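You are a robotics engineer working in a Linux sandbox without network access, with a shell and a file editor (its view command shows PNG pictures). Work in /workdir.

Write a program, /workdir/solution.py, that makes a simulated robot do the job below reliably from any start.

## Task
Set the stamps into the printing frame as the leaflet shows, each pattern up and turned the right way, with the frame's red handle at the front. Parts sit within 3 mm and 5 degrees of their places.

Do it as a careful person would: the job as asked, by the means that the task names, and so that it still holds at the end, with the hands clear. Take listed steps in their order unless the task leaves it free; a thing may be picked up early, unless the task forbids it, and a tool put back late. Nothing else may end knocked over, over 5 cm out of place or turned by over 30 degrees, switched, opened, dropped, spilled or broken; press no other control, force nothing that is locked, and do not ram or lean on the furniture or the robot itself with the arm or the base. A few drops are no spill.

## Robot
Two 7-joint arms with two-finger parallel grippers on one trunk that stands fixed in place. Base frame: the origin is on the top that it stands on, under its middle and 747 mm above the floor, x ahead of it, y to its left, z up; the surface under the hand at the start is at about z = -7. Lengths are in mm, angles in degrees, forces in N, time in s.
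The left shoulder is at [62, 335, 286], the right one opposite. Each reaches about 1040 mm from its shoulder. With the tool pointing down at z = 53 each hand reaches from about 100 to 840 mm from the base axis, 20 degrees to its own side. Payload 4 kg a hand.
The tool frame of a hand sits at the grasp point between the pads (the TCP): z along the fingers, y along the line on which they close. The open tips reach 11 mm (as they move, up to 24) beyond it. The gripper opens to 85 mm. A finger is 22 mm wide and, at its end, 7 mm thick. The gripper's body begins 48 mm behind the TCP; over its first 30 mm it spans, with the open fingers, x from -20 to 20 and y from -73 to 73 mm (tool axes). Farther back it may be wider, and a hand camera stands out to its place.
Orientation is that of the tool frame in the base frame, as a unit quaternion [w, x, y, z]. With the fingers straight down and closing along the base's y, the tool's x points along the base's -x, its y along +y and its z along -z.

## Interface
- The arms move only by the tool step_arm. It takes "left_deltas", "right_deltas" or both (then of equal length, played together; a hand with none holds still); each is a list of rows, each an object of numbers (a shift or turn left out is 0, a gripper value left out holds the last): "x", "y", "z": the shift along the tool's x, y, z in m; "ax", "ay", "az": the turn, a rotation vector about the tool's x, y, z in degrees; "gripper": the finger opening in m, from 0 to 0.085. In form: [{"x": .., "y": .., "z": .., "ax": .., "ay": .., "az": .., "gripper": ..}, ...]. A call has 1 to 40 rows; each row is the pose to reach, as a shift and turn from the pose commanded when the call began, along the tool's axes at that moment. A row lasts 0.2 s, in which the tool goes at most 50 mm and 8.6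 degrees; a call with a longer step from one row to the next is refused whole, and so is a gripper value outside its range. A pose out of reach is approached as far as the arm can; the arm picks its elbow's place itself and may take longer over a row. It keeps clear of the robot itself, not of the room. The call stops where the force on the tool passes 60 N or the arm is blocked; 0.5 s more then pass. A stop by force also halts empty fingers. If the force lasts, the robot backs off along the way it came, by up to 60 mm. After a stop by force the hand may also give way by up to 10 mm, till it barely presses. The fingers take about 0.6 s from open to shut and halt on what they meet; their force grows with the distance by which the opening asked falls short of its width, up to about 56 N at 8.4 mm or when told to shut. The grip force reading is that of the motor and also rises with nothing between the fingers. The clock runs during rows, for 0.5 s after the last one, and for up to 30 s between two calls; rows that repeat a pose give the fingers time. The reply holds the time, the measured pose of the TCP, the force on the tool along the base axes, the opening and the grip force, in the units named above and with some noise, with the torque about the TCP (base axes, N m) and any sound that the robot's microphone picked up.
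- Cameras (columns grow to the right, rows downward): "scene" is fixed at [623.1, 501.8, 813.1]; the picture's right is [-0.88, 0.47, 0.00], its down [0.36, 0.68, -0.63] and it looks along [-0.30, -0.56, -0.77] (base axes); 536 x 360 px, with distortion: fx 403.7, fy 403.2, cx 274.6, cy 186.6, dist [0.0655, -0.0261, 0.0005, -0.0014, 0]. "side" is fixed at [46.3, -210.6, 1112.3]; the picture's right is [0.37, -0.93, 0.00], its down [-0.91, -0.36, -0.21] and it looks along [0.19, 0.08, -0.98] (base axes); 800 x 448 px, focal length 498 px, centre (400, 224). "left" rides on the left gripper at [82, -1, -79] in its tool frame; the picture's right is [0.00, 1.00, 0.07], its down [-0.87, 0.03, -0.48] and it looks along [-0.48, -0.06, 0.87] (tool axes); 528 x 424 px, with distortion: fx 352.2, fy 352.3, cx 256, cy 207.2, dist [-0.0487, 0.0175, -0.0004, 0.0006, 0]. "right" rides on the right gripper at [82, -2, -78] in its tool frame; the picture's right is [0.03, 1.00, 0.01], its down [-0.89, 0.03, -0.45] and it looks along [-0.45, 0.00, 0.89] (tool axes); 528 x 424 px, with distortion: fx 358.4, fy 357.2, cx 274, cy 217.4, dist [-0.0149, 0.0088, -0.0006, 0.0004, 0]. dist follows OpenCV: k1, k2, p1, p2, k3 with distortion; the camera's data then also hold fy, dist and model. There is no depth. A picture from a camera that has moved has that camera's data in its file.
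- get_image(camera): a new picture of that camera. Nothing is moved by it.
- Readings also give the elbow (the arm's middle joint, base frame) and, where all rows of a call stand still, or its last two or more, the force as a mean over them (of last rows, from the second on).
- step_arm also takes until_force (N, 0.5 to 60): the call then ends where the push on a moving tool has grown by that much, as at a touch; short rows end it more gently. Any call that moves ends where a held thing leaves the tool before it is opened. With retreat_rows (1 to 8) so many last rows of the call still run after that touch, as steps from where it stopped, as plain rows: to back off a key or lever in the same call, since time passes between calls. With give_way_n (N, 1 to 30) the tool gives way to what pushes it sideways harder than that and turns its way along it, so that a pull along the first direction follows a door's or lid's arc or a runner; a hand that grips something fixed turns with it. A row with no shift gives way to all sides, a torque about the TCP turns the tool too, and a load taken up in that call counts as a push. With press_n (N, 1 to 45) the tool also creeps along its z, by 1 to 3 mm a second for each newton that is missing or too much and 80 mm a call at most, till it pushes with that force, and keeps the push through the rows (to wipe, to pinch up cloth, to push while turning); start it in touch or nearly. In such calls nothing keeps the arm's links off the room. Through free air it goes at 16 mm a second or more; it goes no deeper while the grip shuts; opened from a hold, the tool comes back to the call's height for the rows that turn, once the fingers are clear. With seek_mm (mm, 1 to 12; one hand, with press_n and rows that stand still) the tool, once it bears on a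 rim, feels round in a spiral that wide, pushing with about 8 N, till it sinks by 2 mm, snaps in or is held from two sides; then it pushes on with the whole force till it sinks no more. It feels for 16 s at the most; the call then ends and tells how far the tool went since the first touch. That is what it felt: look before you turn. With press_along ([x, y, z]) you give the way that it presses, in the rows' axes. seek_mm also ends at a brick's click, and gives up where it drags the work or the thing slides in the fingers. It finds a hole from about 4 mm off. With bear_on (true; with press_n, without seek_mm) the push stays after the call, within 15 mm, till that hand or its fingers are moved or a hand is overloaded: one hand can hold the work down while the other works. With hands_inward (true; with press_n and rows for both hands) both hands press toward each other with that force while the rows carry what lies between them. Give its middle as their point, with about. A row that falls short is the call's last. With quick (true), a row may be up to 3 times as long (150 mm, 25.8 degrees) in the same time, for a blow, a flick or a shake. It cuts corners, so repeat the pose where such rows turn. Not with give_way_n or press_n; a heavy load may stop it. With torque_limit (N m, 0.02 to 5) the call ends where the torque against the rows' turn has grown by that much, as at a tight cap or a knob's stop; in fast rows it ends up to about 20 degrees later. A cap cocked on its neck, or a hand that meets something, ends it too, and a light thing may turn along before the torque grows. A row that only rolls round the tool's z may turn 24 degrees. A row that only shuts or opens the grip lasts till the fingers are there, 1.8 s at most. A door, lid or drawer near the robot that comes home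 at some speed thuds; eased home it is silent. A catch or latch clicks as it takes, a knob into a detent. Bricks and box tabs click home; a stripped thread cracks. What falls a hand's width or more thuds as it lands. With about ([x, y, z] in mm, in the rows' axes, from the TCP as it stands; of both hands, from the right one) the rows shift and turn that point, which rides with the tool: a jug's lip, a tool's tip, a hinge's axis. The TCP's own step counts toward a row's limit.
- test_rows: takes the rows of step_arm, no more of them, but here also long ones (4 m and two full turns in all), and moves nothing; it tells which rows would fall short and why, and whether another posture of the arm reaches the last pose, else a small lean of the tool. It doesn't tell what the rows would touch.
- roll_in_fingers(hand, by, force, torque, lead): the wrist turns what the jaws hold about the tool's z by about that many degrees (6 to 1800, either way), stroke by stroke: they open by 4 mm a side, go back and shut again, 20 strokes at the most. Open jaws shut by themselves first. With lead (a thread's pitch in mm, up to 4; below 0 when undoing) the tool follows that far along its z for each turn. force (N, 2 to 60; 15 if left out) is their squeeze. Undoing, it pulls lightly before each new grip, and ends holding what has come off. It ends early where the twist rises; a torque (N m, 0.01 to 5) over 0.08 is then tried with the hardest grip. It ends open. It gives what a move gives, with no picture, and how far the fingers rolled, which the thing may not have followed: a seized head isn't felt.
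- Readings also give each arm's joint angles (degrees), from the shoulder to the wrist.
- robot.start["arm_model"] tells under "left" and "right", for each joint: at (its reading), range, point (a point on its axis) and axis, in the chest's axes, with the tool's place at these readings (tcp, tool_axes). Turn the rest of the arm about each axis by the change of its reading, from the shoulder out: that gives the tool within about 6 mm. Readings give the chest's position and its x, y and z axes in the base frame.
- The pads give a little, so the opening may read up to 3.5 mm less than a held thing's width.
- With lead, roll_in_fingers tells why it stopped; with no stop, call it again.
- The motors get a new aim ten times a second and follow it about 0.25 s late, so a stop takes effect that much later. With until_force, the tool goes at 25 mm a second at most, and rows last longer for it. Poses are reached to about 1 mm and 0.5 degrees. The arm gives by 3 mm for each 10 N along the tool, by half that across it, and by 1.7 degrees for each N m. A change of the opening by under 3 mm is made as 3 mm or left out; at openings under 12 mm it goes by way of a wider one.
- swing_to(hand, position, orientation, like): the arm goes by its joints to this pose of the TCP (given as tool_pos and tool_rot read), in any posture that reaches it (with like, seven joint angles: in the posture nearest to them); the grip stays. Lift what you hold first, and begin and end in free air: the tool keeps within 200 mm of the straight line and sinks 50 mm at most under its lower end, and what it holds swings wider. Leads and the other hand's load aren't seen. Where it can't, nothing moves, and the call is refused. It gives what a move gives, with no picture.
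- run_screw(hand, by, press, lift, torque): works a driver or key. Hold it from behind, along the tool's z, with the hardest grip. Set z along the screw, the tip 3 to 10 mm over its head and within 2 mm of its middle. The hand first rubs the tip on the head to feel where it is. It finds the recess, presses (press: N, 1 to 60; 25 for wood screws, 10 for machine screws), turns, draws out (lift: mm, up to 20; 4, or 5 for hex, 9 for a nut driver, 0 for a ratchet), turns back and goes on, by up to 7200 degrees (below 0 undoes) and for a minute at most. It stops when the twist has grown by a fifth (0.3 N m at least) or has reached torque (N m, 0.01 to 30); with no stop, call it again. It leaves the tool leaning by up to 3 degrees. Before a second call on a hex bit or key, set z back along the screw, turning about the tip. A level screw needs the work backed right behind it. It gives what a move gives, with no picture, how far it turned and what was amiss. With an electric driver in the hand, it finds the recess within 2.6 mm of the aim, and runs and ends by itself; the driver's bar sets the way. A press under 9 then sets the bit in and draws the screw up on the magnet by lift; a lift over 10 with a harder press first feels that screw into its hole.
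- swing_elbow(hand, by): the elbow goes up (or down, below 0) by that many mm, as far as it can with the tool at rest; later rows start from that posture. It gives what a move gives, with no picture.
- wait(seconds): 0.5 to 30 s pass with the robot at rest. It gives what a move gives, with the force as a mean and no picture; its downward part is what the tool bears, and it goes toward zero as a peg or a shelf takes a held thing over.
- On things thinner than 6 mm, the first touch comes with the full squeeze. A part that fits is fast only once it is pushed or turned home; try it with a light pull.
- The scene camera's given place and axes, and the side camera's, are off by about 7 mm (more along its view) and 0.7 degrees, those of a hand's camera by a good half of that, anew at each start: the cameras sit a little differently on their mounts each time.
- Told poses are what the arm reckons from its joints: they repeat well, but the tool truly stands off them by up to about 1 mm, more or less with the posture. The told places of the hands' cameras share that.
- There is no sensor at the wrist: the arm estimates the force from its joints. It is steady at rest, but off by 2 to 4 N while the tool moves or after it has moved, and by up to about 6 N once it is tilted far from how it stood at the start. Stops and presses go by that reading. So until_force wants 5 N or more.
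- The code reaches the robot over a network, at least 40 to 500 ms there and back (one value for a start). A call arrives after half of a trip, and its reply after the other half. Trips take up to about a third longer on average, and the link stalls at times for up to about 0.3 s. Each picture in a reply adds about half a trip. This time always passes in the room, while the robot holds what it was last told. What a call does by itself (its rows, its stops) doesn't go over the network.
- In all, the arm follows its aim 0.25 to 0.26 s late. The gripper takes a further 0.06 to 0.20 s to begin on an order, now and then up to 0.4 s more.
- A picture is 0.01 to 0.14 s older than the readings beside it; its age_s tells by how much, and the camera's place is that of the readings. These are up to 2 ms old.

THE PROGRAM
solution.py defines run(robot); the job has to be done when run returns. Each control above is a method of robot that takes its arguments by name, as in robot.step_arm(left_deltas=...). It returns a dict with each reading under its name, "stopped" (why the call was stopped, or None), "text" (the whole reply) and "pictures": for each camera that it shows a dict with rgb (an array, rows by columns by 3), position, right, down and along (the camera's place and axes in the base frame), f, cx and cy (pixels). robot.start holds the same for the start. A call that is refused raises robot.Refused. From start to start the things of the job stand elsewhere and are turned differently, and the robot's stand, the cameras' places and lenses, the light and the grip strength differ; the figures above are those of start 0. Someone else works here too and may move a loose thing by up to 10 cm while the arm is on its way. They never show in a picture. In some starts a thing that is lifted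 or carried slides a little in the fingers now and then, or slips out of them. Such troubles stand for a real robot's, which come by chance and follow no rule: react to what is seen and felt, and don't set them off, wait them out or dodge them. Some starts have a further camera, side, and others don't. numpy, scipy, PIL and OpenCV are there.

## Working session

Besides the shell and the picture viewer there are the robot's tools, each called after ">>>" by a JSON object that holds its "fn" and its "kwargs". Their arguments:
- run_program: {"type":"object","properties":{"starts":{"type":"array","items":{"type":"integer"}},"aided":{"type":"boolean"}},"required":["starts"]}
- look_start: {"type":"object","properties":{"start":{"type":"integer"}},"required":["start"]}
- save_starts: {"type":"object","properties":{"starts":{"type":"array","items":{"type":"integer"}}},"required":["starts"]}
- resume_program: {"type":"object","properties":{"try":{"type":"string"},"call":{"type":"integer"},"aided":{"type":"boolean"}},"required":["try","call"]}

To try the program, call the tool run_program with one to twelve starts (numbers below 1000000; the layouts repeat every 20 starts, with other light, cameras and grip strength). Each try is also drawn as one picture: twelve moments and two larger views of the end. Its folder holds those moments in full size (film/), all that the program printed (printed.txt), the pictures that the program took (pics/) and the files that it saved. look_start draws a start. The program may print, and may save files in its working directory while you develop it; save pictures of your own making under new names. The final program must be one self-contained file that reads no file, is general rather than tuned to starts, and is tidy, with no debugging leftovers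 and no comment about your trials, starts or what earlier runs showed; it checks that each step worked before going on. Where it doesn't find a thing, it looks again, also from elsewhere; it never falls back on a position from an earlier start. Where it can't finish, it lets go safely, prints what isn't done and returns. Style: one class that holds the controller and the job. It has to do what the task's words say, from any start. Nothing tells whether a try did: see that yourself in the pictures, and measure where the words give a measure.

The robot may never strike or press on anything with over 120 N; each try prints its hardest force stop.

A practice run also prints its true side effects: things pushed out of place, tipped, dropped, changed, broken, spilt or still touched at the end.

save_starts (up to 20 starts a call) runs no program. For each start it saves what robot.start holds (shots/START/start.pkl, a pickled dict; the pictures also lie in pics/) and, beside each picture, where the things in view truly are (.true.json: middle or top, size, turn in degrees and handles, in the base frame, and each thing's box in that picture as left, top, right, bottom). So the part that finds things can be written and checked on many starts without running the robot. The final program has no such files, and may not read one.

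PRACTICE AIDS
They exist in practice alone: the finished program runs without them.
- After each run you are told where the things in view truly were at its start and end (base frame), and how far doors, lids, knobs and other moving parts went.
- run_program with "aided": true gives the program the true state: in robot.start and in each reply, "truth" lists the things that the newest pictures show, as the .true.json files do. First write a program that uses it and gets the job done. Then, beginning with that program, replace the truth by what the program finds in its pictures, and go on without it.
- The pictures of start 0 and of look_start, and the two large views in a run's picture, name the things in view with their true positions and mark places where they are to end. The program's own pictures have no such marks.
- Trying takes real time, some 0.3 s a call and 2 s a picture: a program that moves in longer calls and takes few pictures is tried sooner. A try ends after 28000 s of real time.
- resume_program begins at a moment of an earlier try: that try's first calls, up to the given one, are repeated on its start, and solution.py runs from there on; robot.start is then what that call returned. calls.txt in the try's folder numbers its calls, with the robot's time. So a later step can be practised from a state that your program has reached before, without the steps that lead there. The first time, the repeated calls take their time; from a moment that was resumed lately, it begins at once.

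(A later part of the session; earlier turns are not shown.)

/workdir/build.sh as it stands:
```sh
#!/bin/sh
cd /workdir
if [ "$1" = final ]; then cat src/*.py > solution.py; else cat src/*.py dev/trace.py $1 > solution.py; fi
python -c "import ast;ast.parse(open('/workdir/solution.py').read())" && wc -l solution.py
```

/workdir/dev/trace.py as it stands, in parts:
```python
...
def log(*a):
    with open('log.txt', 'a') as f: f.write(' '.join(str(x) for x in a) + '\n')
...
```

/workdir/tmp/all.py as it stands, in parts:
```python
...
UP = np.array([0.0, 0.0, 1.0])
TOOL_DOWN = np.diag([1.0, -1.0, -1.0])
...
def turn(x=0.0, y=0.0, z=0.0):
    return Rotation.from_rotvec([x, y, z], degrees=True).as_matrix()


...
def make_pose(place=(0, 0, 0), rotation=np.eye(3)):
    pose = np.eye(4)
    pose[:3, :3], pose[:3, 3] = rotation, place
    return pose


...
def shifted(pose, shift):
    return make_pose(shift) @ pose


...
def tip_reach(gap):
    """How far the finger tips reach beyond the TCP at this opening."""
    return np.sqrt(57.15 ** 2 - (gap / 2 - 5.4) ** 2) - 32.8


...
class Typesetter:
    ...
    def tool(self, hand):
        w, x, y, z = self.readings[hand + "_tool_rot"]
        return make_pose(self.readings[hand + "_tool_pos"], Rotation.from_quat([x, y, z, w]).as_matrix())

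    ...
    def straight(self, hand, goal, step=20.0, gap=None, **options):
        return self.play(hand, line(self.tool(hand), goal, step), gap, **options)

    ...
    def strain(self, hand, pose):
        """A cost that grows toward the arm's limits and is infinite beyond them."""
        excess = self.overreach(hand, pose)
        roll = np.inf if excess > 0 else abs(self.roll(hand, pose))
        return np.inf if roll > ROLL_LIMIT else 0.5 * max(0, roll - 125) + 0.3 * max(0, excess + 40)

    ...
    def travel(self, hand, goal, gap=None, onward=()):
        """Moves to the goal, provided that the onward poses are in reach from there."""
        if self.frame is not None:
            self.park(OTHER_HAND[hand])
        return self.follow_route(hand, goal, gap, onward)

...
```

View /workdir/runs/022_start28/film.png

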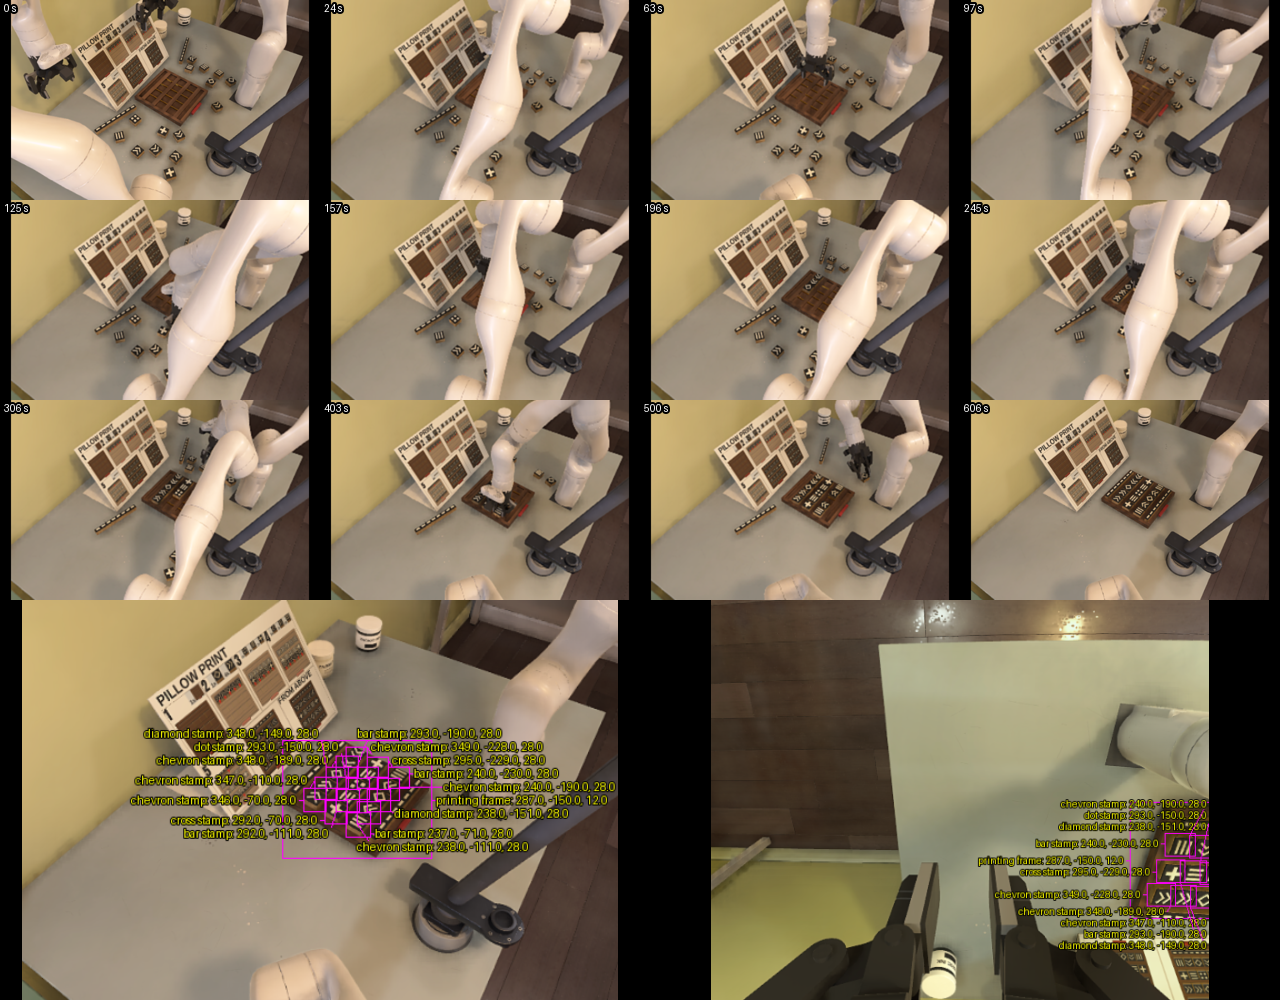

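```bash
cd /workdir && cat dev/show.sh; for s in 28 23; do echo == $s; dev/show.sh 22 $s 'frame q|felt|MEASURE|DROPPED|SLID|GRIPBAD|ASIDE|PICKFAIL|insert' 110 | awk '{print}' | head -120; done
```

```text
#!/bin/sh
# usage: show.sh run start pattern [width]
grep -nE "$3" /workdir/runs/$(printf %03d $1)_start$2/log.txt | sed -e "s/{'until_force': \([0-9]*\)}/uf\1/" -e 's/array//g' -e 's/the force on the tool changed.*/touch/' -e 's/(1 is at the shoulder)//' -e 's/hand would fall short//' -e 's/: row [0-9, ]*(/ (/' -e 's/  */ /g' | cut -c1-${4:-190}
== 28
23: frame q 0.98 n 1063 [2.0 0.4 2.2 0.3 -0.3 -0.3]
24: frame q 0.94 n 900 [1.3 -2.4 0.2 0.4 0.3 -0.3]
25: frame q 0.99 n 1081 [2.8 -4.0 1.1 -0.1 0.2 -0.4]
26: frame q 0.95 n 894 [4.6 -1.3 1.0 -0.2 -0.2 -0.4]
27: frame q 0.99 n 1074 [4.4 -4.0 -0.4 -0.2 -0.2 -0.2]
28: frame q 0.93 n 912 [0.8 -3.5 -1.4 -0.3 0.0 0.0]
29: frame q 0.99 n 1082 [-0.0 0.0 0.0 0.1 0.2 -0.0]
30: frame q 0.95 n 973 [3.4 0.2 -1.5 0.4 -0.1 -0.2]
32: frame q 0.97 n 1062 [-0.0 0.3 0.2 -0.0 -0.2 0.0]
33: frame q 0.94 n 902 [0.3 0.2 -0.2 0.1 0.1 0.0]
34: frame q 0.99 n 1081 [0.2 -0.1 -0.3 0.1 -0.1 -0.1]
35: frame q 0.96 n 896 [-0.1 0.1 0.3 0.1 -0.0 -0.0]
36: frame q 0.99 n 1077 [-0.2 0.0 0.2 0.0 0.0 -0.0]
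37: frame q 0.94 n 917 [-0.1 -0.3 -0.2 -0.0 -0.1 0.0]
38: frame q 0.99 n 1082 [-0.1 -0.0 0.1 -0.0 -0.0 0.0]
39: frame q 0.95 n 973 [0.0 -0.1 -0.0 0.0 -0.1 -0.1]
44: frame q 0.89 n 638 [1.1 -3.5 0.3 -0.0 -0.0 -0.2]
47:felt -0.5347175453762176
49:MEASURE ['left', 'right'] -0.13 0.9840 (322.3 -140.5 23.5 | -89.2 t0) ['[-2.0 -0.4 -1.2 0.3 0.2 -0.2]', '[0
82: frame q 0.99 n 969 [9.5 -28.2 -0.2 0.1 -0.0 -0.1]
104: frame q 0.90 n 384 [0.6 -0.1 -0.2 0.1 -0.2 -0.0]
110:insert 3 held False
112: frame q 0.90 n 427 [0.1 -0.5 0.4 -0.0 0.2 -0.2]
127: frame q 0.85 n 391 [-0.3 -0.2 -0.2 0.0 0.0 -0.0]
133:insert 2 held False
135: frame q 0.87 n 469 [-0.3 0.2 -0.0 -0.1 -0.0 0.2]
150: frame q 0.88 n 236 [-0.1 -0.1 0.1 -0.0 0.2 -0.0]
156:insert 4 held False
158: frame q 0.91 n 310 [-0.7 0.8 0.1 -0.2 -0.0 0.3]
172: frame q 0.84 n 324 [-0.1 -0.9 0.1 0.4 0.0 -0.0]
178:insert 0 held False
180: frame q 0.87 n 337 [0.2 -0.2 0.1 -0.3 -0.1 -0.1]
195: frame q 0.83 n 347 [-0.2 0.3 -0.2 0.2 0.0 0.0]
201:insert 1 held False
203: frame q 0.88 n 407 [0.1 0.5 -0.1 -0.1 -0.0 -0.1]
217: frame q 0.87 n 505 [0.2 -0.2 0.2 -0.1 -0.0 0.1]
223:insert 7 held False
225: frame q 0.85 n 513 [0.0 -0.1 -0.3 0.0 -0.0 -0.0]
240: frame q 0.90 n 294 [-0.5 0.3 -0.3 0.0 0.1 0.1]
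246:insert 9 held False
248: frame q 0.91 n 296 [0.2 0.0 0.3 -0.1 0.1 0.0]
263: frame q 0.91 n 424 [0.6 0.3 0.3 -0.0 -0.2 -0.2]
269:insert 8 held False
271: frame q 0.91 n 469 [-0.2 -0.6 -0.6 0.0 -0.0 0.1]
286: frame q 0.90 n 473 [-0.2 0.4 -0.3 0.1 0.1 0.0]
292:insert 6 held False
294: frame q 0.91 n 525 [0.2 -0.5 0.5 0.0 0.0 0.0]
312: SLID q 0.94 l 0.93 [-0.3 -0.3 -5.2 0.4 -0.1 -0.1]
313: frame q 0.99 n 313 [0.6 -0.1 0.6 -0.0 -0.4 -0.1]
319:insert 5 held False
321: frame q 0.99 n 393 [-0.4 -0.6 -0.7 -0.0 0.2 0.0]
336: frame q 0.92 n 358 [-0.4 0.2 0.2 -0.0 -0.0 0.0]
342:insert 11 held False
344: frame q 0.89 n 377 [0.1 -0.1 -0.3 -0.0 0.0 0.0]
358: frame q 0.98 n 275 [0.3 0.3 0.2 0.0 0.1 -0.0]
364:insert 10 held False
366: frame q 0.96 n 296 [-0.2 -0.2 0.1 0.1 -0.2 -0.0]
383: frame q 0.96 n 360 [0.1 0.8 0.0 -0.3 0.3 -0.2]
389:insert 13 held False
391: frame q 0.99 n 394 [-0.5 0.0 -0.4 0.1 -0.1 -0.1]
411: frame q 0.96 n 242 [-0.0 -0.6 0.5 -0.0 0.2 0.2]
417:insert 14 held False
419: frame q 0.95 n 264 [-0.5 0.1 0.2 -0.0 0.0 -0.0]
436:ASIDE
440: GRIPBAD q 0.88 l 0.00 [0.0 0.0 -0.0 0.0 0.0 0.0]
462: frame q 0.97 n 461 [0.4 -0.9 -1.1 0.1 -0.3 -0.1]
468:insert 12 held False
470: frame q 0.96 n 470 [0.7 0.8 0.6 0.1 -0.0 0.0]
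487: frame q 0.97 n 266 [-1.2 0.8 0.7 -0.0 0.3 0.0]
493:insert 15 held False
495: frame q 0.97 n 313 [0.5 -0.5 -0.4 -0.0 -0.2 -0.0]
512: frame q 0.99 n 297 [0.2 0.1 -0.3 0.0 -0.1 0.0]
518:insert 16 held False
520: frame q 0.99 n 356 [0.2 -0.3 -0.2 0.1 0.1 -0.0]
524: frame q 1.00 n 773 [0.2 0.5 0.7 0.1 -0.0 0.0]
525: frame q 1.00 n 773 [0.2 0.5 0.7 0.1 -0.0 0.0]
== 23
25: frame q 0.98 n 1065 [4.7 -4.8 4.9 -0.2 -0.3 -0.2]
26: frame q 0.95 n 947 [-0.8 1.3 3.5 0.2 0.0 -0.1]
27: frame q 0.86 n 937 [-6.4 -3.6 4.1 0.0 0.3 -0.1]
28: frame q 0.96 n 960 [-2.5 -6.6 3.8 -0.4 0.1 -0.2]
29: frame q 0.97 n 1059 [-0.1 -7.8 -1.5 -0.2 -0.1 -0.1]
30: frame q 0.95 n 882 [-2.8 -4.0 -0.9 -0.1 0.1 -0.0]
31: frame q 0.98 n 1066 [0.0 0.0 -0.0 0.1 -0.0 -0.0]
32: frame q 0.94 n 840 [3.3 -2.6 -1.9 -0.0 -0.1 -0.0]
34: frame q 0.98 n 1066 [-0.1 -0.6 0.2 -0.3 -0.1 -0.0]
35: frame q 0.95 n 945 [0.1 0.1 -0.1 -0.1 0.0 -0.0]
36: frame q 0.98 n 1072 [-0.8 -0.4 -0.3 -0.0 0.1 0.0]
37: frame q 0.96 n 960 [0.3 0.3 0.1 -0.1 0.0 -0.0]
38: frame q 0.97 n 1057 [0.1 -0.1 -0.3 -0.1 -0.1 -0.1]
39: frame q 0.95 n 883 [0.1 0.1 0.2 -0.1 -0.0 0.0]
40: frame q 0.98 n 1067 [0.2 0.2 0.2 0.0 -0.0 0.0]
41: frame q 0.94 n 840 [-0.1 0.1 0.0 -0.0 -0.0 0.0]
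47: frame q 0.93 n 597 [0.4 0.1 0.0 -0.1 0.0 0.0]
50:felt -0.09681827970690193
52:MEASURE ['left', 'right'] -4.90 0.9221 (259.1 -70.7 17.2 | -84.3 t0) ['[3.6 -2.1 6.7 0.1 0.3 0.0]', '[0.7 1
93: frame q 0.95 n 458 [0.2 0.3 0.2 -0.0 0.0 0.1]
102: frame q 0.96 n 461 [-1.6 -1.9 -0.2 -0.1 0.1 0.7]
108:insert 0 held False
110: frame q 0.94 n 525 [1.4 -1.7 0.1 -0.0 0.0 0.3]
125: frame q 0.92 n 519 [-0.3 -0.1 0.0 0.1 -0.1 0.0]
131:insert 2 held False
133: frame q 0.93 n 575 [0.9 1.4 0.2 0.0 0.1 -0.1]
150: frame q 0.90 n 451 [-0.1 -0.1 -0.2 0.1 -0.0 0.0]
156:insert 3 held False
158: frame q 0.91 n 505 [-0.2 1.2 0.1 -0.0 0.0 0.2]
173: frame q 0.92 n 486 [-0.3 -0.4 -0.3 -0.1 0.0 -0.1]
179:insert 1 held False
181: frame q 0.90 n 539 [-1.2 1.7 0.5 0.0 -0.0 -0.0]
199: frame q 0.91 n 367 [-0.2 0.0 -0.2 -0.1 0.1 0.1]
205:insert 4 held False
207: frame q 0.91 n 402 [0.2 -1.8 -0.1 -0.0 -0.0 -0.4]
221: frame q 0.91 n 629 [0.6 0.0 0.0 0.0 -0.0 -0.1]
227:insert 6 held False
229: frame q 0.91 n 676 [0.7 -1.2 0.1 -0.1 -0.0 0.2]
243: frame q 0.90 n 493 [-0.0 -0.2 0.0 -0.0 -0.0 0.0]
249:insert 8 held False
251: frame q 0.91 n 529 [-1.2 -1.2 -0.0 -0.0 -0.0 -0.3]
270: frame q 0.88 n 599 [-0.2 -0.2 0.0 0.0 0.0 0.0]
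276:insert 7 held False
278: frame q 0.88 n 650 [0.9 -1.7 0.1 -0.1 0.0 -0.2]
294: frame q 0.91 n 260 [-0.3 0.0 -0.3 0.2 0.0 0.1]
300:insert 9 held False
302: frame q 0.93 n 292 [0.3 -0.8 0.3 -0.1 -0.0 -0.2]
319: frame q 0.95 n 720 [-0.2 -0.5 -0.2 0.1 -0.0 -0.1]
325:insert 5 held False
327: frame q 0.96 n 730 [0.3 -0.3 -0.3 -0.0 0.0 0.2]
342: frame q 0.96 n 491 [0.6 -0.2 0.0 -0.1 -0.0 -0.0]
348:insert 10 held False
350: frame q 0.95 n 508 [-0.2 -1.6 0.1 0.0 -0.1 0.3]
366: frame q 0.91 n 395 [0.2 0.1 0.1 -0.0 -0.0 0.0]
372:insert 11 held False
374: frame q 0.92 n 444 [-1.2 -1.7 -0.1 -0.0 0.0 -0.2]
388: frame q 0.89 n 379 [-0.1 -0.1 0.1 0.1 -0.2 0.0]
394:insert 12 held False
396: frame q 0.89 n 410 [0.2 -1.5 -0.2 -0.0 0.1 -0.1]
409: SLID q 0.95 l 0.71 [0.2 0.1 -3.4 0.7 0.1 -0.0]
410: frame q 0.91 n 281 [-0.8 0.1 0.1 -0.1 0.1 0.0]
416:insert 14 held False
418: frame q 0.95 n 382 [0.8 -0.7 -0.2 -0.0 -0.0 -0.2]
444:PICKFAIL chevron
455:ASIDE
477: frame q 0.96 n 410 [0.8 -0.4 0.2 0.1 -0.1 0.0]
483:insert 13 held False
485: frame q 0.97 n 456 [-0.3 -1.6 0.3 0.0 0.1 -0.3]
501: frame q 1.00 n 280 [-0.4 0.0 -0.5 0.1 0.0 -0.1]
507:insert 15 held False
509: frame q 0.98 n 329 [0.7 1.9 0.0 0.1 -0.0 0.0]
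520:DROPPED strip (391.1 144.7 85.0 | 106.3 t0)
537: frame q 1.00 n 267 [-0.1 -0.1 0.4 -0.3 0.1 0.2]
546: frame q 1.00 n 267 [-1.2 0.1 0.0 0.0 -0.0 -0.5]
552:insert 16 held False
554: frame q 0.99 n 326 [-1.9 -1.7 -0.0 0.0 0.1 0.2]
558: frame q 0.99 n 752 [0.5 -0.5 -0.2 -0.1 -0.1 -0.2]
559: frame q 0.99 n 747 [0.5 -0.5 -0.2 -0.1 -0.1 -0.2]
```

```bash
cd /workdir && sh_() { sed -n "$2" runs/022_start$1/log.txt | sed -e "s/{'until_force': \([0-9]*\)}/uf\1/" -e 's/the force on the tool changed.*/touch/' -e 's/  */ /g' | cut -c1-175; }; echo 23; sh_ 23 '90,103p'; echo; sh_ 23 '428,446p'; for s in 26 30; do echo == $s; for n in $(grep -n PICKFAIL runs/022_start$s/log.txt | cut -d: -f1); do sh_ $s "$((n-7)),$((n+6))p"; echo; done; done
```

```text
23
 play #84 t=169 r 9 (302.3 8.1 85.3 | 95.7 t0) e [0.1 -0.4 -0.3 0.2 0.0 -0.2] F [2.3, 0.1, 0.1] gap 33.3 j7 66.1 
 look 16 right #85
 grip q 1.00 l 0.92 [-1.1 0.2 -0.5 0.0 0.2 -0.0]
 frame q 0.95 n 458 [0.2 0.3 0.2 -0.0 0.0 0.1]
WAYIN
 play #87 t=174 r 18 (301.6 7.6 46.6 | 95.8 t0) e [-1.1 1.2 2.7 -0.1 0.5 0.3] F [0.2, 0.5, 4.4] gap 33.3 j7 69.0 uf22 
 play #88 t=175 r 3 (300.5 8.8 41.7 | 96.2 t1) e [0.2 -0.3 7.8 -0.1 -0.1 0.0] F [-1.7, 1.3, 0.9] gap 33.3 j7 69.2 uf10 stopped in row 3 (right hand): touch
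 play #89 t=176 r 3 (300.7 8.5 41.7 | 96.2 t1) e [0.6 -0.4 8.0 0.2 -0.2 -0.0] F [0.9, -0.3, 0.9] gap 33.3 j7 69.3 uf10 stopped in row 3 (right hand): touch
 play #90 t=177 r 2 (302.2 7.2 85.8 | 95.8 t0) e [-0.3 -0.4 0.0 -0.1 -0.2 -0.2] F [0.7, 0.5, -0.2] gap 33.3 j7 66.5 
 play #92 t=178 r 1 (302.4 7.0 85.8 | 95.8 t0) e [0.1 0.6 0.0 -0.2 -0.1 -0.2] F [2.4, 0.0, -1.3] gap 33.3 j7 66.5 
 look 17 right #93
 grip q 1.00 l 0.92 [-0.0 0.0 0.0 0.0 0.1 -0.0]
 frame q 0.96 n 461 [-1.6 -1.9 -0.2 -0.1 0.1 0.7]
WAYIN

 NOROUTE right (152.5 264.8 84.2 | -125.2 t0) 0.6s
 plan chevron (152.5 264.8 -5.0 | 144.8 t0) right pocket 13 cost 60 spare 16 (0.0 3.6 34.8 | -90.0 t12) 0.0s
 UNREACH right 25 (150.4 261.8 29.8 | 54.8 t12) right hand would fall short: row 24, 25 (row 24: the arm would meet the robot's body; short by 4.0 mm and 0.0 degrees; no clear
 NOROUTE right (144.6 253.6 85.8 | 54.8 t12) 0.7s
 plan chevron (152.5 264.8 -5.0 | 144.8 t0) right pocket 13 cost 74 spare 16 (0.0 3.6 34.8 | 90.0 t12) 0.0s
 UNREACH right 45 (150.4 261.8 29.8 | -125.2 t12) right hand would fall short: row 23 (row 23: the arm would meet the robot's body; short by 15.0 mm and 0.0 degrees; no clear 
 NOROUTE right (144.6 253.6 85.8 | -125.2 t12) 0.6s
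 plan chevron (152.5 264.8 -5.0 | 144.8 t0) right pocket 13 cost 78 spare 16 (0.0 7.1 35.3 | -90.0 t24) 0.0s
 play #336 t=525 r 12 (171.3 -187.0 252.3 | 7.4 t12) e [1.0 -1.4 -1.1 -0.2 -0.0 -0.4] F [1.7, 0.0, -0.6] gap 49.3 j7 -41.7 
 play #337 t=528 r 12 (137.0 242.9 86.4 | 54.8 t24) e [-0.3 0.2 0.0 -0.2 -0.1 0.2] F [1.8, 0.3, -0.3] gap 49.3 j7 -30.9 
 look 58 right #338
 plan chevron (152.2 265.3 -5.1 | 144.6 t0) right pocket 13 cost 36 spare 16 (0.0 7.1 35.3 | -90.0 t24) 0.0s
 play #339 t=530 r 3 (148.1 259.6 45.8 | 54.6 t24) e [-1.7 -1.9 7.1 -0.1 -0.1 0.2] F [1.5, 0.3, -0.1] gap 49.3 j7 -29.7 
 play #340 t=531 r 1 (148.1 259.6 45.8 | 54.6 t24) e [-1.9 -2.1 7.3 -0.1 -0.1 0.2] F [1.5, 0.2, -0.2] gap 49.3 j7 -29.7 
 play #341 t=532 r 5 (148.1 259.6 30.2 | 54.6 t24) e [-2.3 -2.1 20.7 0.1 -0.1 -0.1] F [1.0, 0.4, 0.3] gap 49.3 j7 -30.2 uf12 
 play #342 t=533 r 3 (136.7 243.5 86.4 | 54.6 t24) e [9.2 14.1 -35.1 0.1 -0.1 -0.1] F [1.0, 0.5, 0.3] gap 49.3 j7 -30.2 
PICKFAIL chevron
 plan chevron (152.2 265.3 -5.1 | 144.6 t0) right pocket None cost 24 spare 16 (-3.6 0.0 34.8 | 180.0 t12) 0.1s
 UNREACH right 15 (155.1 263.2 29.7 | -35.4 t12) right hand would fall short: row 1, 2, 3, 4, 5, 6, 7, 8, 9, 10, 11, 12, 13, 14, 15 (row 1: the arm would meet the robot's body
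== 26
 look 27 right #110
 plan diamond (91.7 -57.3 -7.7 | 85.1 t0) right pocket 2 cost 11 spare 16 (-0.0 -6.8 34.8 | 90.0 t24) 0.4s
 play #111 t=175 r 2 (98.5 -57.9 46.7 | 175.1 t24) e [0.2 0.6 -0.6 -0.1 0.3 -0.2] F [-0.1, -0.6, 1.1] gap 55.0 j7 90.9 
 play #112 t=176 r 4 (98.5 -57.9 27.1 | 175.1 t24) e [0.0 0.4 0.7 -0.1 0.2 -0.2] F [-0.3, -0.4, 1.8] gap 54.2 j7 90.4 uf12 
 play #113 t=178 r 2 (98.5 -57.5 27.8 | 174.8 t24) e [-0.2 -0.1 0.0 0.1 -0.0 0.4] F [0.2, -0.5, 0.9] gap 25.7 j7 90.6 
 play #114 t=179 r 2 (98.3 -57.6 27.8 | 175.3 t24) e [0.0 0.1 0.0 0.0 0.0 0.0] F [0.2, -0.4, 0.9] gap 54.2 j7 90.6 
 play #115 t=180 r 4 (116.5 -59.4 83.7 | 175.1 t24) e [-0.3 -0.1 0.3 0.1 -0.4 -0.2] F [-1.4, -0.6, -1.1] gap 54.2 j7 95.0 
PICKFAIL diamond
 plan diamond (169.3 -240.2 -7.5 | 81.7 t0) left pocket 2 cost 32 spare 16 (0.0 0.0 32.7 | 90.0 t0) 0.5s
 elbow t=183 [ 319. -256. 609.] [ 218. -199. 654.] j7 135.9 
 play #118 t=187 r 15 (159.9 -350.6 306.5 | 86.5 t11) e [0.3 -0.3 -0.7 0.2 0.3 0.0] F [0.0, 0.0, -1.6] gap 54.2 j7 86.9 
 play #119 t=191 r 14 (85.1 -619.0 415.8 | 5.0 t0) e [-0.1 0.5 0.1 0.1 -0.5 0.2] F [0.8, -0.6, 0.3] gap 54.2 j7 79.8 
 play #121 t=195 l 16 (189.3 172.7 243.6 | -100.1 t0) e [-0.6 -0.1 0.4 0.0 -0.0 -0.2] F [1.9, 1.7, 0.4] gap 54.2 j7 57.6 
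 play #122 t=198 l 15 (169.3 -240.2 81.6 | 171.7 t0) e [2.6 0.1 0.6 -0.0 -0.3 0.3] F [1.8, 0.7, 0.1] gap 54.2 j7 85.9 

 play #303 t=466 r 15 (149.8 251.0 81.6 | 16.6 t0) e [0.6 -0.0 -0.2 -0.2 -0.1 -0.1] F [-2.0, -2.7, -0.6] gap 54.2 j7 -52.4 
 look 59 right #304
 plan bar (139.4 247.4 -7.7 | 106.4 t0) right pocket 14 cost -10 spare 16 (0.0 0.0 32.7 | -90.0 t0) 0.1s
 play #305 t=468 r 2 (139.4 247.4 44.5 | 16.4 t0) e [4.9 1.9 19.9 0.0 -0.2 0.3] F [0.0, -1.2, -0.1] gap 54.2 j7 -52.4 
 play #306 t=468 r 2 (139.4 247.4 44.5 | 16.4 t0) e [4.9 1.5 18.6 0.0 -0.1 0.2] F [-0.3, -1.0, -0.2] gap 54.2 j7 -52.4 
 play #307 t=469 r 8 (139.4 247.4 25.0 | 16.4 t0) e [4.9 1.6 38.2 0.0 -0.1 0.2] F [-0.3, -1.1, -0.2] gap 54.2 j7 -52.4 uf12 
 play #308 t=470 r 2 (139.4 247.4 81.6 | 16.4 t0) e [4.9 1.6 -18.4 0.0 -0.1 0.2] F [-0.4, -1.0, -0.2] gap 54.2 j7 -52.4 
PICKFAIL bar
 plan bar (139.4 247.4 -7.7 | 106.4 t0) right pocket 14 cost 5 spare 16 (0.0 0.0 32.7 | 90.0 t0) 0.1s
 UNREACH right 33 (139.4 247.4 25.0 | -163.6 t0) right hand would fall short: row 32, 33 (row 32: the arm would meet the other arm; short by 5.0 mm and 0.0 degrees; no clear p
 NOROUTE right (139.4 247.4 81.6 | -163.6 t0) 0.7s
 plan bar (139.4 247.4 -7.7 | 106.4 t0) right pocket 14 cost 15 spare 16 (-0.0 -3.5 34.3 | 90.0 t12) 0.1s
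 play #311 t=474 r 15 (148.0 190.0 73.2 | 106.5 t6) e [1.1 -0.2 0.2 -0.1 0.1 -0.0] F [-2.8, -0.4, -1.4] gap 54.2 j7 28.0 
 play #312 t=478 r 15 (151.6 251.0 83.2 | -163.6 t12) e [-0.8 -0.7 -0.7 -0.2 0.2 -0.1] F [-0.3, -1.2, 0.0] gap 54.2 j7 108.1 

== 30
 play #303 t=496 r 12 (123.4 237.3 85.8 | 52.1 t24) e [0.5 1.7 3.0 0.5 -0.0 -0.2] F [-1.0, -0.5, -1.2] gap 41.5 j7 -38.4 
 look 57 right #304
 plan bar (139.2 257.5 -5.9 | 142.0 t0) right pocket 14 cost 46 spare 6 (0.0 6.9 35.1 | -90.0 t24) 0.3s
 play #305 t=499 r 3 (134.9 252.0 46.9 | 52.0 t24) e [-0.7 -0.6 2.5 0.0 -0.1 0.5] F [-0.8, 0.5, -0.9] gap 41.5 j7 -36.7 
 play #306 t=500 r 1 (134.9 252.0 46.9 | 52.0 t24) e [-0.6 -0.6 0.6 0.2 -0.1 -0.1] F [-1.7, 0.7, -0.4] gap 41.5 j7 -37.1 
 play #307 t=501 r 4 (134.9 252.0 29.2 | 52.0 t24) e [-0.7 0.1 14.3 0.0 -0.0 -0.1] F [-2.2, 0.4, -0.1] gap 41.5 j7 -37.2 uf12 
 play #308 t=503 r 3 (123.2 237.1 85.8 | 52.0 t24) e [0.8 -0.1 0.2 0.1 -0.1 -0.1] F [-0.1, 0.1, -0.4] gap 41.5 j7 -39.3 
PICKFAIL bar
 plan bar (139.2 257.5 -5.9 | 142.0 t0) right pocket 14 cost 76 spare 16 (0.0 18.9 35.1 | -90.0 t24) 0.5s
 play #310 t=505 r 1 (115.8 227.6 85.8 | 52.0 t24) e [-0.5 0.3 0.2 0.1 -0.1 -0.1] F [-0.4, 0.5, -0.6] gap 51.6 j7 -40.1 
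 look 58 right #311
 plan bar (139.1 257.7 -5.9 | 142.0 t0) right pocket 14 cost 76 spare 16 (0.0 18.9 35.1 | -90.0 t24) 0.5s
 play #312 t=507 r 3 (127.5 242.8 46.9 | 52.0 t24) e [-0.4 0.1 -0.9 -0.2 -0.0 0.3] F [-2.3, 0.2, -0.1] gap 51.6 j7 -38.4 
 play #313 t=509 r 4 (127.5 242.8 29.1 | 52.0 t24) e [0.1 -0.5 -0.0 -0.2 0.1 -0.1] F [-0.1, 1.5, -0.3] gap 51.6 j7 -38.4 uf12 
```

```bash
cd /workdir && sh_() { sed -n "$2" runs/022_start$1/log.txt | sed -e "s/{'until_force': \([0-9]*\)}/uf\1/" -e 's/the force on the tool changed.*/touch/' -e 's/  */ /g' | cut -c1-175; }; n=$(grep -n INSERTFAIL runs/022_start27/log.txt | cut -d: -f1); sh_ 27 "$((n-16)),$((n+12))p"; for s in 32 31; do echo == $s; grep -n -A4 WAYIN runs/022_start$s/log.txt | grep -E "uf22|until_force': 22" | grep -v "22}  *$" | cut -c1-260; done; sh_ 28 '425,445p'
```

```text
 elbow t=490 [114. 75. 617.] [-56. 203. 670.] j7 -102.5 
 play #308 t=493 l 9 (145.2 245.5 83.7 | 96.9 t35) e [-0.3 -0.1 -0.7 -0.0 0.1 0.3] F [3.2, -1.3, 2.6] gap 42.9 j7 -128.0 
 look 58 left #309
 plan bar (139.7 292.6 -7.3 | 6.9 t0) left pocket 14 cost 133 spare 6 (-0.0 -21.6 34.4 | 90.0 t35) 0.6s
 play #310 t=496 l 3 (142.3 271.2 46.2 | 96.9 t35) e [-0.1 -1.2 0.8 -0.2 0.1 -0.1] F [3.8, -2.2, 2.0] gap 42.9 j7 -121.6 
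 play #311 t=497 l 1 (142.3 271.2 46.2 | 96.9 t35) e [-0.3 -0.4 -0.1 -0.2 0.1 -0.1] F [3.8, -2.3, 2.1] gap 42.9 j7 -121.4 
 play #312 t=498 l 4 (142.3 271.2 27.1 | 96.9 t35) e [0.4 0.7 -0.5 0.4 -0.3 -0.3] F [3.4, -1.4, 2.9] gap 42.9 j7 -120.1 uf12 
 play #313 t=500 l 2 (142.7 271.9 26.6 | 96.8 t35) e [0.0 0.0 0.2 -0.1 0.0 0.2] F [3.5, -1.6, 3.1] gap 37.8 j7 -120.0 
 play #314 t=501 l 4 (145.4 245.6 83.7 | 96.9 t35) e [0.0 0.5 -0.3 -0.1 0.2 -0.1] F [1.6, -0.8, 0.6] gap 37.8 j7 -127.5 
pick bar
 elbow t=503 [-14. 52. 593.] [ 97. 108. 641.] j7 -160.7 
 play #317 t=507 l 15 (200.4 87.7 134.0 | 4.1 t2) e [-0.3 0.4 -0.3 0.2 -0.6 0.0] F [0.0, 1.1, 0.1] gap 37.8 j7 -64.1 
 play #318 t=511 l 15 (254.9 -69.9 84.2 | -88.5 t35) e [0.1 0.4 0.1 -0.2 0.3 0.2] F [-2.5, 0.8, -0.5] gap 37.8 j7 17.9 
 look 59 left #319
 grip q 0.93 l 0.92 [-0.2 -0.6 -0.3 0.2 0.0 0.1]
 frame q 0.96 n 112 [-0.1 0.5 0.2 -0.0 -0.0 -0.0]
INSERTFAIL 14 held True
ASIDE
 play #321 t=514 l 4 (257.3 -152.0 84.5 | -88.3 t35) e [-0.2 -0.4 -0.6 0.3 0.0 -0.0] F [-2.7, 1.9, -1.0] gap 37.8 j7 15.8 
 look 60 left #322
 grip q 1.00 l 0.92 [0.1 -0.1 -0.0 -0.3 -0.0 0.0]
 play #323 t=515 l 2 (257.3 -152.0 62.5 | -88.3 t35) e [0.3 0.5 0.0 0.0 -0.0 -0.1] F [-2.7, 2.3, -0.6] gap 37.8 j7 16.8 
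 play #324 t=517 l 8 (257.6 -151.5 25.5 | -88.4 t35) e [0.7 -0.8 1.5 -0.2 -0.0 0.0] F [-3.6, 1.6, 2.7] gap 37.8 j7 18.4 uf10 
 play #325 t=518 l 2 (258.3 -152.3 27.0 | -88.4 t35) e [-0.4 0.7 -1.3 0.0 0.0 0.0] F [-4.0, 1.8, 0.8] gap 42.9 j7 18.5 
 play #326 t=520 l 3 (258.3 -152.3 84.4 | -88.4 t35) e [-0.1 0.4 1.2 -0.0 -0.0 -0.0] F [-4.0, 1.2, -1.3] gap 42.9 j7 15.8 
 plan bar (258.0 -172.9 -7.2 | -178.2 t0) left pocket 14 cost 2 spare 16 (0.0 0.0 32.8 | 90.0 t0) 0.1s
 play #328 t=522 l 6 (258.0 -172.9 81.9 | -88.2 t0) e [0.5 -0.4 -0.8 -0.2 0.2 -0.2] F [0.7, -0.4, 1.2] gap 54.1 j7 8.2 
 look 61 left #329
 plan bar (259.3 -172.5 -7.6 | 1.9 t0) left pocket 14 cost -15 spare 16 (0.0 0.0 32.8 | -90.0 t0) 0.1s
== 32
== 31
 NOROUTE right (140.7 -413.3 89.6 | 72.1 t45) 0.4s
 plan diamond (154.5 -370.6 -0.4 | 72.1 t0) right pocket None cost 87 spare 16 (-0.0 -9.7 34.6 | -90.0 t35) 1.3s
 play #318 t=483 r 12 (139.5 -495.7 245.4 | -93.7 t18) e [-0.6 0.2 0.4 -0.0 0.1 -0.1] F [-0.7, -0.6, -0.5] gap 51.5 j7 -47.5 
 play #319 t=485 r 11 (189.2 -381.9 90.7 | -17.9 t35) e [-0.0 0.3 -0.2 0.1 0.3 0.2] F [-0.7, 0.2, -1.8] gap 51.5 j7 -29.1 
 look 59 right #320
 plan diamond (155.4 -371.2 -0.3 | 72.1 t0) right pocket None cost 55 spare 16 (-0.0 -9.7 34.6 | -90.0 t35) 1.2s
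 play #321 t=488 r 3 (164.7 -374.2 51.9 | -17.9 t35) e [0.3 -0.0 0.3 0.1 -0.4 -0.1] F [-0.4, 1.7, -1.5] gap 51.5 j7 -33.6 
 play #322 t=489 r 4 (164.7 -374.2 34.3 | -17.9 t35) e [0.3 -0.1 -0.4 -0.2 -0.0 0.3] F [0.4, 2.2, -1.2] gap 51.5 j7 -35.5 uf12 
 play #323 t=491 r 2 (165.0 -374.3 33.9 | -17.7 t35) e [0.1 0.0 0.2 -0.0 0.0 -0.1] F [0.3, 2.2, -0.7] gap 35.5 j7 -35.5 
 play #324 t=492 r 4 (190.1 -382.4 90.7 | -17.9 t35) e [-0.6 -0.4 0.4 0.0 0.2 -0.1] F [-0.8, 1.6, -2.0] gap 35.5 j7 -28.7 
pick diamond
ASIDE
 elbow t=494 [ 228. -536. 612.] [ 251. -455. 639.] j7 -10.0 
 play #327 t=495 r 1 (201.3 -381.3 91.4 | -18.0 t35) e [-0.4 0.6 -0.3 0.0 0.2 0.0] F [-0.5, 2.0, -1.3] gap 35.5 j7 -10.5 
 look 60 right #328
 GRIPBAD q 0.88 l 0.00 [0.0 0.0 -0.0 0.0 0.0 0.0]
 play #329 t=496 r 2 (201.3 -381.3 69.4 | -18.0 t35) e [0.2 -0.1 -0.3 -0.1 -0.4 -0.1] F [-0.8, 1.1, -1.2] gap 35.5 j7 -11.1 
 play #330 t=498 r 8 (201.5 -381.4 32.4 | -18.1 t35) e [-0.2 -0.1 1.7 0.1 0.2 0.1] F [-1.0, 1.9, 3.4] gap 35.5 j7 -12.3 uf10 
 play #331 t=500 r 2 (201.3 -381.5 34.1 | -18.0 t35) e [0.0 0.0 0.0 0.0 0.1 0.0] F [-1.4, 1.7, -0.8] gap 41.2 j7 -12.4 
 play #332 t=501 r 3 (201.3 -381.5 91.5 | -18.0 t35) e [0.3 0.0 -0.9 -0.0 -0.5 0.1] F [-0.9, 1.3, -2.7] gap 41.2 j7 -9.7 
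 plan diamond (192.1 -378.3 -0.1 | 72.0 t0) left pocket 12 cost 48 spare 16 (3.6 -0.0 34.6 | 180.0 t12) 0.1s
```

```bash
cd /workdir && cat > dev/x_push.py <<'EOF'
_Base = Traced
class Traced(_Base):
    drags = 0
    def drag(self, hand, by):
        log('DRAG', by)
        goals = [self.frame @ make_pose((tip_reach(12) - 5) * UP, turn(z=yaw) @ TOOL_DOWN) for yaw in (0, 180)]
        goal = min(goals, key=lambda g: self.strain(hand, g))
        if self.travel(hand, shifted(goal, 40 * UP), 12, [goal]):
            self.straight(hand, goal, 4, until_force=10)
            self.straight(hand, shifted(self.tool(hand), self.frame[:3, :3] @ by), 5)
            self.straight(hand, shifted(self.tool(hand), 120 * UP))
    def feel_frame(self, hand):
        if self.drags == 0:
            self.drags = 1; self.drag(hand, np.array([20, -25, 0.]))
        return super().feel_frame(hand)
    def fill(self, pockets):
        if len(self.seated) >= 2: raise RuntimeError('test over')
        super().fill(pockets)
EOF
./build.sh dev/x_push.py
```

```text
1862 solution.py
```

>>> {"fn": "run_program", "kwargs": {"starts": [7,8,14,1], "aided": true}}

```text
start 7: the program ran to its end; ended at 232 s after 131 calls; force stops 0; side effects: none; picture: runs/023_start7/film.png
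truly, at the start (base frame, mm): printing frame middle [304.0, -7.0, 5.0], turned -88.0 degrees; chevron stamp middle [257.0, 153.0, 6.0], turned -160.0 degrees; chevron stamp middle [133.0, -222.0, 6.0], turned -175.0 degrees; diamond stamp middle [81.0, -167.0, 6.0], turned 81.0 degrees; chevron stamp middle [254.0, 224.0, 6.0], turned -176.0 degrees; chevron stamp middle [329.0, -348.0, 6.0], turned -80.0 degrees; cross stamp middle [318.0, -287.0, 6.0], turned -62.0 degrees; bar stamp middle [130.0, 27.0, 6.0], turned 167.0 degrees; dot stamp middle [318.0, 244.0, 6.0], turned 2.0 degrees; bar stamp middle [58.0, 161.0, 6.0], turned 36.0 degrees; cross stamp middle [288.0, -199.0, 6.0], turned 11.0 degrees; bar stamp middle [358.0, -217.0, 6.0], turned -74.0 degrees; chevron stamp middle [331.0, 159.0, 6.0], turned -95.0 degrees; diamond stamp middle [82.0, 235.0, 6.0], turned -71.0 degrees; chevron stamp middle [519.0, -257.0, 6.0], turned 14.0 degrees; bar stamp middle [140.0, 292.0, 6.0], turned -173.0 degrees
truly, at the end (base frame, mm): printing frame middle [300.0, -14.0, 5.0], turned -88.0 degrees; chevron stamp middle [257.0, 153.0, 6.0], turned -160.0 degrees; chevron stamp middle [133.0, -222.0, 6.0], turned -175.0 degrees; diamond stamp middle [81.0, -167.0, 6.0], turned 81.0 degrees; chevron stamp middle [364.0, -53.0, 23.0], turned 92.0 degrees; chevron stamp middle [329.0, -348.0, 6.0], turned -80.0 degrees; cross stamp middle [318.0, -287.0, 6.0], turned -62.0 degrees; bar stamp middle [130.0, 27.0, 6.0], turned 167.0 degrees; dot stamp middle [318.0, 244.0, 6.0], turned 2.0 degrees; bar stamp middle [58.0, 161.0, 6.0], turned 36.0 degrees; cross stamp middle [288.0, -199.0, 6.0], turned 11.0 degrees; bar stamp middle [358.0, -217.0, 6.0],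 turned -74.0 degrees; chevron stamp middle [361.0, 71.0, 23.0], turned -88.0 degrees; diamond stamp middle [82.0, 235.0, 6.0], turned -71.0 degrees; chevron stamp middle [519.0, -257.0, 6.0], turned 14.0 degrees; bar stamp middle [140.0, 292.0, 6.0], turned -173.0 degrees
Stopped: test over.
Not set: back row, stamp 2; back row, stamp 3; back row, stamp 5; middle row, stamp 1; middle row, stamp 2; middle row, stamp 3; middle row, stamp 4; middle row, stamp 5; front row, stamp 1; front row, stamp 2; front row, stamp 3; front row, stamp 4; front row, stamp 5; back strip; front strip.
seated 2 real 204 pics 30 DRAG:1 MEASUREBAD:1 MEASURE:1 WAYIN:2

start 8: the program ran to its end; ended at 259 s after 137 calls; force stops 0; side effects: none; picture: runs/023_start8/film.png
truly, at the start (base frame, mm): printing frame middle [316.0, -140.0, 12.0], turned -89.0 degrees; chevron stamp middle [133.0, -203.0, 12.0], turned 155.0 degrees; chevron stamp middle [178.0, 11.0, 12.0], turned 157.0 degrees; diamond stamp middle [155.0, -371.0, 12.0], turned 162.0 degrees; chevron stamp middle [212.0, 115.0, 12.0], turned 174.0 degrees; chevron stamp middle [261.0, 159.0, 12.0], turned -93.0 degrees; cross stamp middle [117.0, 155.0, 12.0], turned -125.0 degrees; bar stamp middle [352.0, -327.0, 12.0], turned -170.0 degrees; dot stamp middle [360.0, 58.0, 12.0], turned -6.0 degrees; bar stamp middle [298.0, -372.0, 12.0], turned -12.0 degrees; cross stamp middle [237.0, 34.0, 12.0], turned 9.0 degrees; bar stamp middle [356.0, 154.0, 12.0], turned 144.0 degrees; chevron stamp middle [137.0, 92.0, 12.0], turned -95.0 degrees; diamond stamp middle [223.0, -309.0, 12.0], turned -88.0 degrees; chevron stamp middle [377.0, -387.0, 12.0], turned 0.0 degrees; bar stamp middle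 [222.0, -381.0, 12.0], turned 172.0 degrees
truly, at the end (base frame, mm): printing frame middle [302.0, -153.0, 12.0], turned -89.0 degrees; chevron stamp middle [133.0, -203.0, 12.0], turned 155.0 degrees; chevron stamp middle [178.0, 11.0, 12.0], turned 157.0 degrees; diamond stamp middle [155.0, -371.0, 12.0], turned 162.0 degrees; chevron stamp middle [363.0, -192.0, 28.0], turned 91.0 degrees; chevron stamp middle [261.0, 159.0, 12.0], turned -93.0 degrees; cross stamp middle [117.0, 155.0, 12.0], turned -125.0 degrees; bar stamp middle [352.0, -327.0, 12.0], turned -170.0 degrees; dot stamp middle [360.0, 58.0, 12.0], turned -6.0 degrees; bar stamp middle [298.0, -372.0, 12.0], turned -12.0 degrees; cross stamp middle [237.0, 34.0, 12.0], turned 9.0 degrees; bar stamp middle [356.0, 154.0, 12.0], turned 144.0 degrees; chevron stamp middle [137.0, 92.0, 12.0], turned -95.0 degrees; diamond stamp middle [223.0, -309.0, 12.0], turned -88.0 degrees; chevron stamp middle [363.0, -232.0, 28.0], turned 90.0 degrees; bar stamp middle [222.0, -381.0, 12.0], turned 172.0 degrees
Stopped: test over.
Not set: back row, stamp 1; back row, stamp 2; back row, stamp 3; middle row, stamp 1; middle row, stamp 2; middle row, stamp 3; middle row, stamp 4; middle row, stamp 5; front row, stamp 1; front row, stamp 2; front row, stamp 3; front row, stamp 4; front row, stamp 5; back strip; front strip.
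seated 2 real 211 pics 30 DRAG:1 MEASUREBAD:1 MEASURE:1 WAYIN:2

start 14: the program ran to its end; ended at 282 s after 145 calls; force stops 0; side effects: none; picture: runs/023_start14/film.png
truly, at the start (base frame, mm): printing frame middle [282.0, -19.0, 10.0], turned -106.0 degrees; chevron stamp middle [285.0, 146.0, 11.0], turned 171.0 degrees; chevron stamp middle [52.0, -218.0, 11.0], turned -178.0 degrees; diamond stamp middle [159.0, -330.0, 11.0], turned 74.0 degrees; chevron stamp middle [324.0, 209.0, 11.0], turned 148.0 degrees; chevron stamp middle [221.0, 303.0, 11.0], turned -150.0 degrees; cross stamp middle [319.0, 281.0, 11.0], turned 59.0 degrees; bar stamp middle [235.0, -226.0, 11.0], turned 97.0 degrees; dot stamp middle [395.0, 207.0, 11.0], turned 55.0 degrees; bar stamp middle [298.0, -329.0, 11.0], turned -13.0 degrees; cross stamp middle [145.0, 171.0, 11.0], turned -2.0 degrees; bar stamp middle [368.0, 121.0, 11.0], turned -103.0 degrees; chevron stamp middle [155.0, -206.0, 11.0], turned -98.0 degrees; diamond stamp middle [226.0, 166.0, 11.0], turned -141.0 degrees; chevron stamp middle [237.0, -314.0, 11.0], turned 123.0 degrees; bar stamp middle [310.0, -227.0, 11.0], turned 163.0 degrees
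truly, at the end (base frame, mm): printing frame middle [269.0, -26.0, 10.0], turned -106.0 degrees; chevron stamp middle [285.0, 146.0, 11.0], turned 171.0 degrees; chevron stamp middle [52.0, -218.0, 11.0], turned -178.0 degrees; diamond stamp middle [159.0, -330.0, 11.0], turned 74.0 degrees; chevron stamp middle [320.0, -84.0, 28.0], turned 74.0 degrees; chevron stamp middle [221.0, 303.0, 11.0], turned -150.0 degrees; cross stamp middle [319.0, 281.0, 11.0], turned 59.0 degrees; bar stamp middle [235.0, -226.0, 11.0], turned 97.0 degrees; dot stamp middle [395.0, 207.0, 11.0], turned 55.0 degrees; bar stamp middle [298.0, -329.0, 11.0], turned -13.0 degrees; cross stamp middle [145.0, 171.0, 11.0], turned -2.0 degrees; bar stamp middle [368.0, 121.0, 11.0], turned -103.0 degrees; chevron stamp middle [356.0, 38.0, 28.0], turned -106.0 degrees; diamond stamp middle [226.0, 166.0, 11.0], turned -141.0 degrees; chevron stamp middle [237.0, -314.0, 11.0], turned 123.0 degrees; bar stamp middle [310.0, -227.0, 11.0], turned 163.0 degrees
Stopped: test over.
Not set: back row, stamp 2; back row, stamp 3; back row, stamp 5; middle row, stamp 1; middle row, stamp 2; middle row, stamp 3; middle row, stamp 4; middle row, stamp 5; front row, stamp 1; front row, stamp 2; front row, stamp 3; front row, stamp 4; front row, stamp 5; back strip; front strip.
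seated 2 real 227 pics 30 UNREACH:2 DRAG:1 MEASUREBAD:1 MEASURE:1 WAYIN:2

start 1: the program ran to its end; ended at 249 s after 141 calls; force stops 0; side effects: none; picture: runs/023_start1/film.png
truly, at the start (base frame, mm): printing frame middle [320.0, -42.0, 12.0], turned -96.0 degrees; chevron stamp middle [162.0, -277.0, 13.0], turned -176.0 degrees; chevron stamp middle [374.0, 127.0, 13.0], turned -125.0 degrees; diamond stamp middle [328.0, 301.0, 13.0], turned 65.0 degrees; chevron stamp middle [293.0, 226.0, 13.0], turned -178.0 degrees; chevron stamp middle [328.0, -323.0, 13.0], turned -113.0 degrees; cross stamp middle [295.0, 133.0, 13.0], turned -88.0 degrees; bar stamp middle [227.0, 304.0, 13.0], turned -176.0 degrees; dot stamp middle [326.0, -220.0, 13.0], turned -142.0 degrees; bar stamp middle [352.0, 230.0, 13.0], turned -16.0 degrees; cross stamp middle [292.0, -376.0, 13.0], turned -29.0 degrees; bar stamp middle [178.0, 186.0, 13.0], turned -100.0 degrees; chevron stamp middle [224.0, -302.0, 13.0], turned -117.0 degrees; diamond stamp middle [101.0, 112.0, 13.0], turned 69.0 degrees; chevron stamp middle [240.0, -202.0, 13.0], turned 3.0 degrees; bar stamp middle [76.0, -97.0, 13.0], turned 173.0 degrees
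truly, at the end (base frame, mm): printing frame middle [310.0, -50.0, 12.0], turned -96.0 degrees; chevron stamp middle [162.0, -277.0, 13.0], turned -176.0 degrees; chevron stamp middle [383.0, 27.0, 30.0], turned -96.0 degrees; diamond stamp middle [375.0, -57.0, 30.0], turned -6.0 degrees; chevron stamp middle [293.0, 226.0, 13.0], turned -178.0 degrees; chevron stamp middle [328.0, -323.0, 13.0], turned -113.0 degrees; cross stamp middle [295.0, 133.0, 13.0], turned -88.0 degrees; bar stamp middle [227.0, 304.0, 13.0], turned -176.0 degrees; dot stamp middle [326.0, -220.0, 13.0], turned -142.0 degrees; bar stamp middle [352.0, 230.0, 13.0], turned -16.0 degrees; cross stamp middle [292.0, -376.0, 13.0], turned -29.0 degrees; bar stamp middle [178.0, 186.0, 13.0], turned -100.0 degrees; chevron stamp middle [224.0, -302.0, 13.0], turned -117.0 degrees; diamond stamp middle [101.0, 112.0, 13.0], turned 69.0 degrees; chevron stamp middle [240.0, -202.0, 13.0], turned 3.0 degrees; bar stamp middle [76.0, -97.0, 13.0], turned 173.0 degrees
Stopped: test over.
Not set: back row, stamp 2; back row, stamp 4; back row, stamp 5; middle row, stamp 1; middle row, stamp 2; middle row, stamp 3; middle row, stamp 4; middle row, stamp 5; front row, stamp 1; front row, stamp 2; front row, stamp 3; front row, stamp 4; front row, stamp 5; back strip; front strip.
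seated 2 real 196 pics 30 DRAG:1 MEASUREBAD:1 MEASURE:1 WAYIN:2
```

```bash
cd /workdir && ls shots/0/pics; python - <<'EOF'
import cv2, numpy as np, glob
ims=[]
for s in list(range(20)):
    f=glob.glob(f'shots/{s}/pics/*scene.png')[0]
    im=cv2.resize(cv2.imread(f),(400,269),interpolation=cv2.INTER_AREA)
    cv2.putText(im,str(s),(5,20),0,0.7,(0,0,255),2); ims.append(im)
cv2.imwrite('tmp/mont.png',np.vstack([np.hstack(ims[i:i+4]) for i in range(0,20,4)]))
EOF
```

```text
000_left.json
000_left.png
000_left.true.json
000_right.json
000_right.png
000_right.true.json
000_scene.json
000_scene.png
000_scene.true.json
000_side.json
000_side.png
000_side.true.json
```

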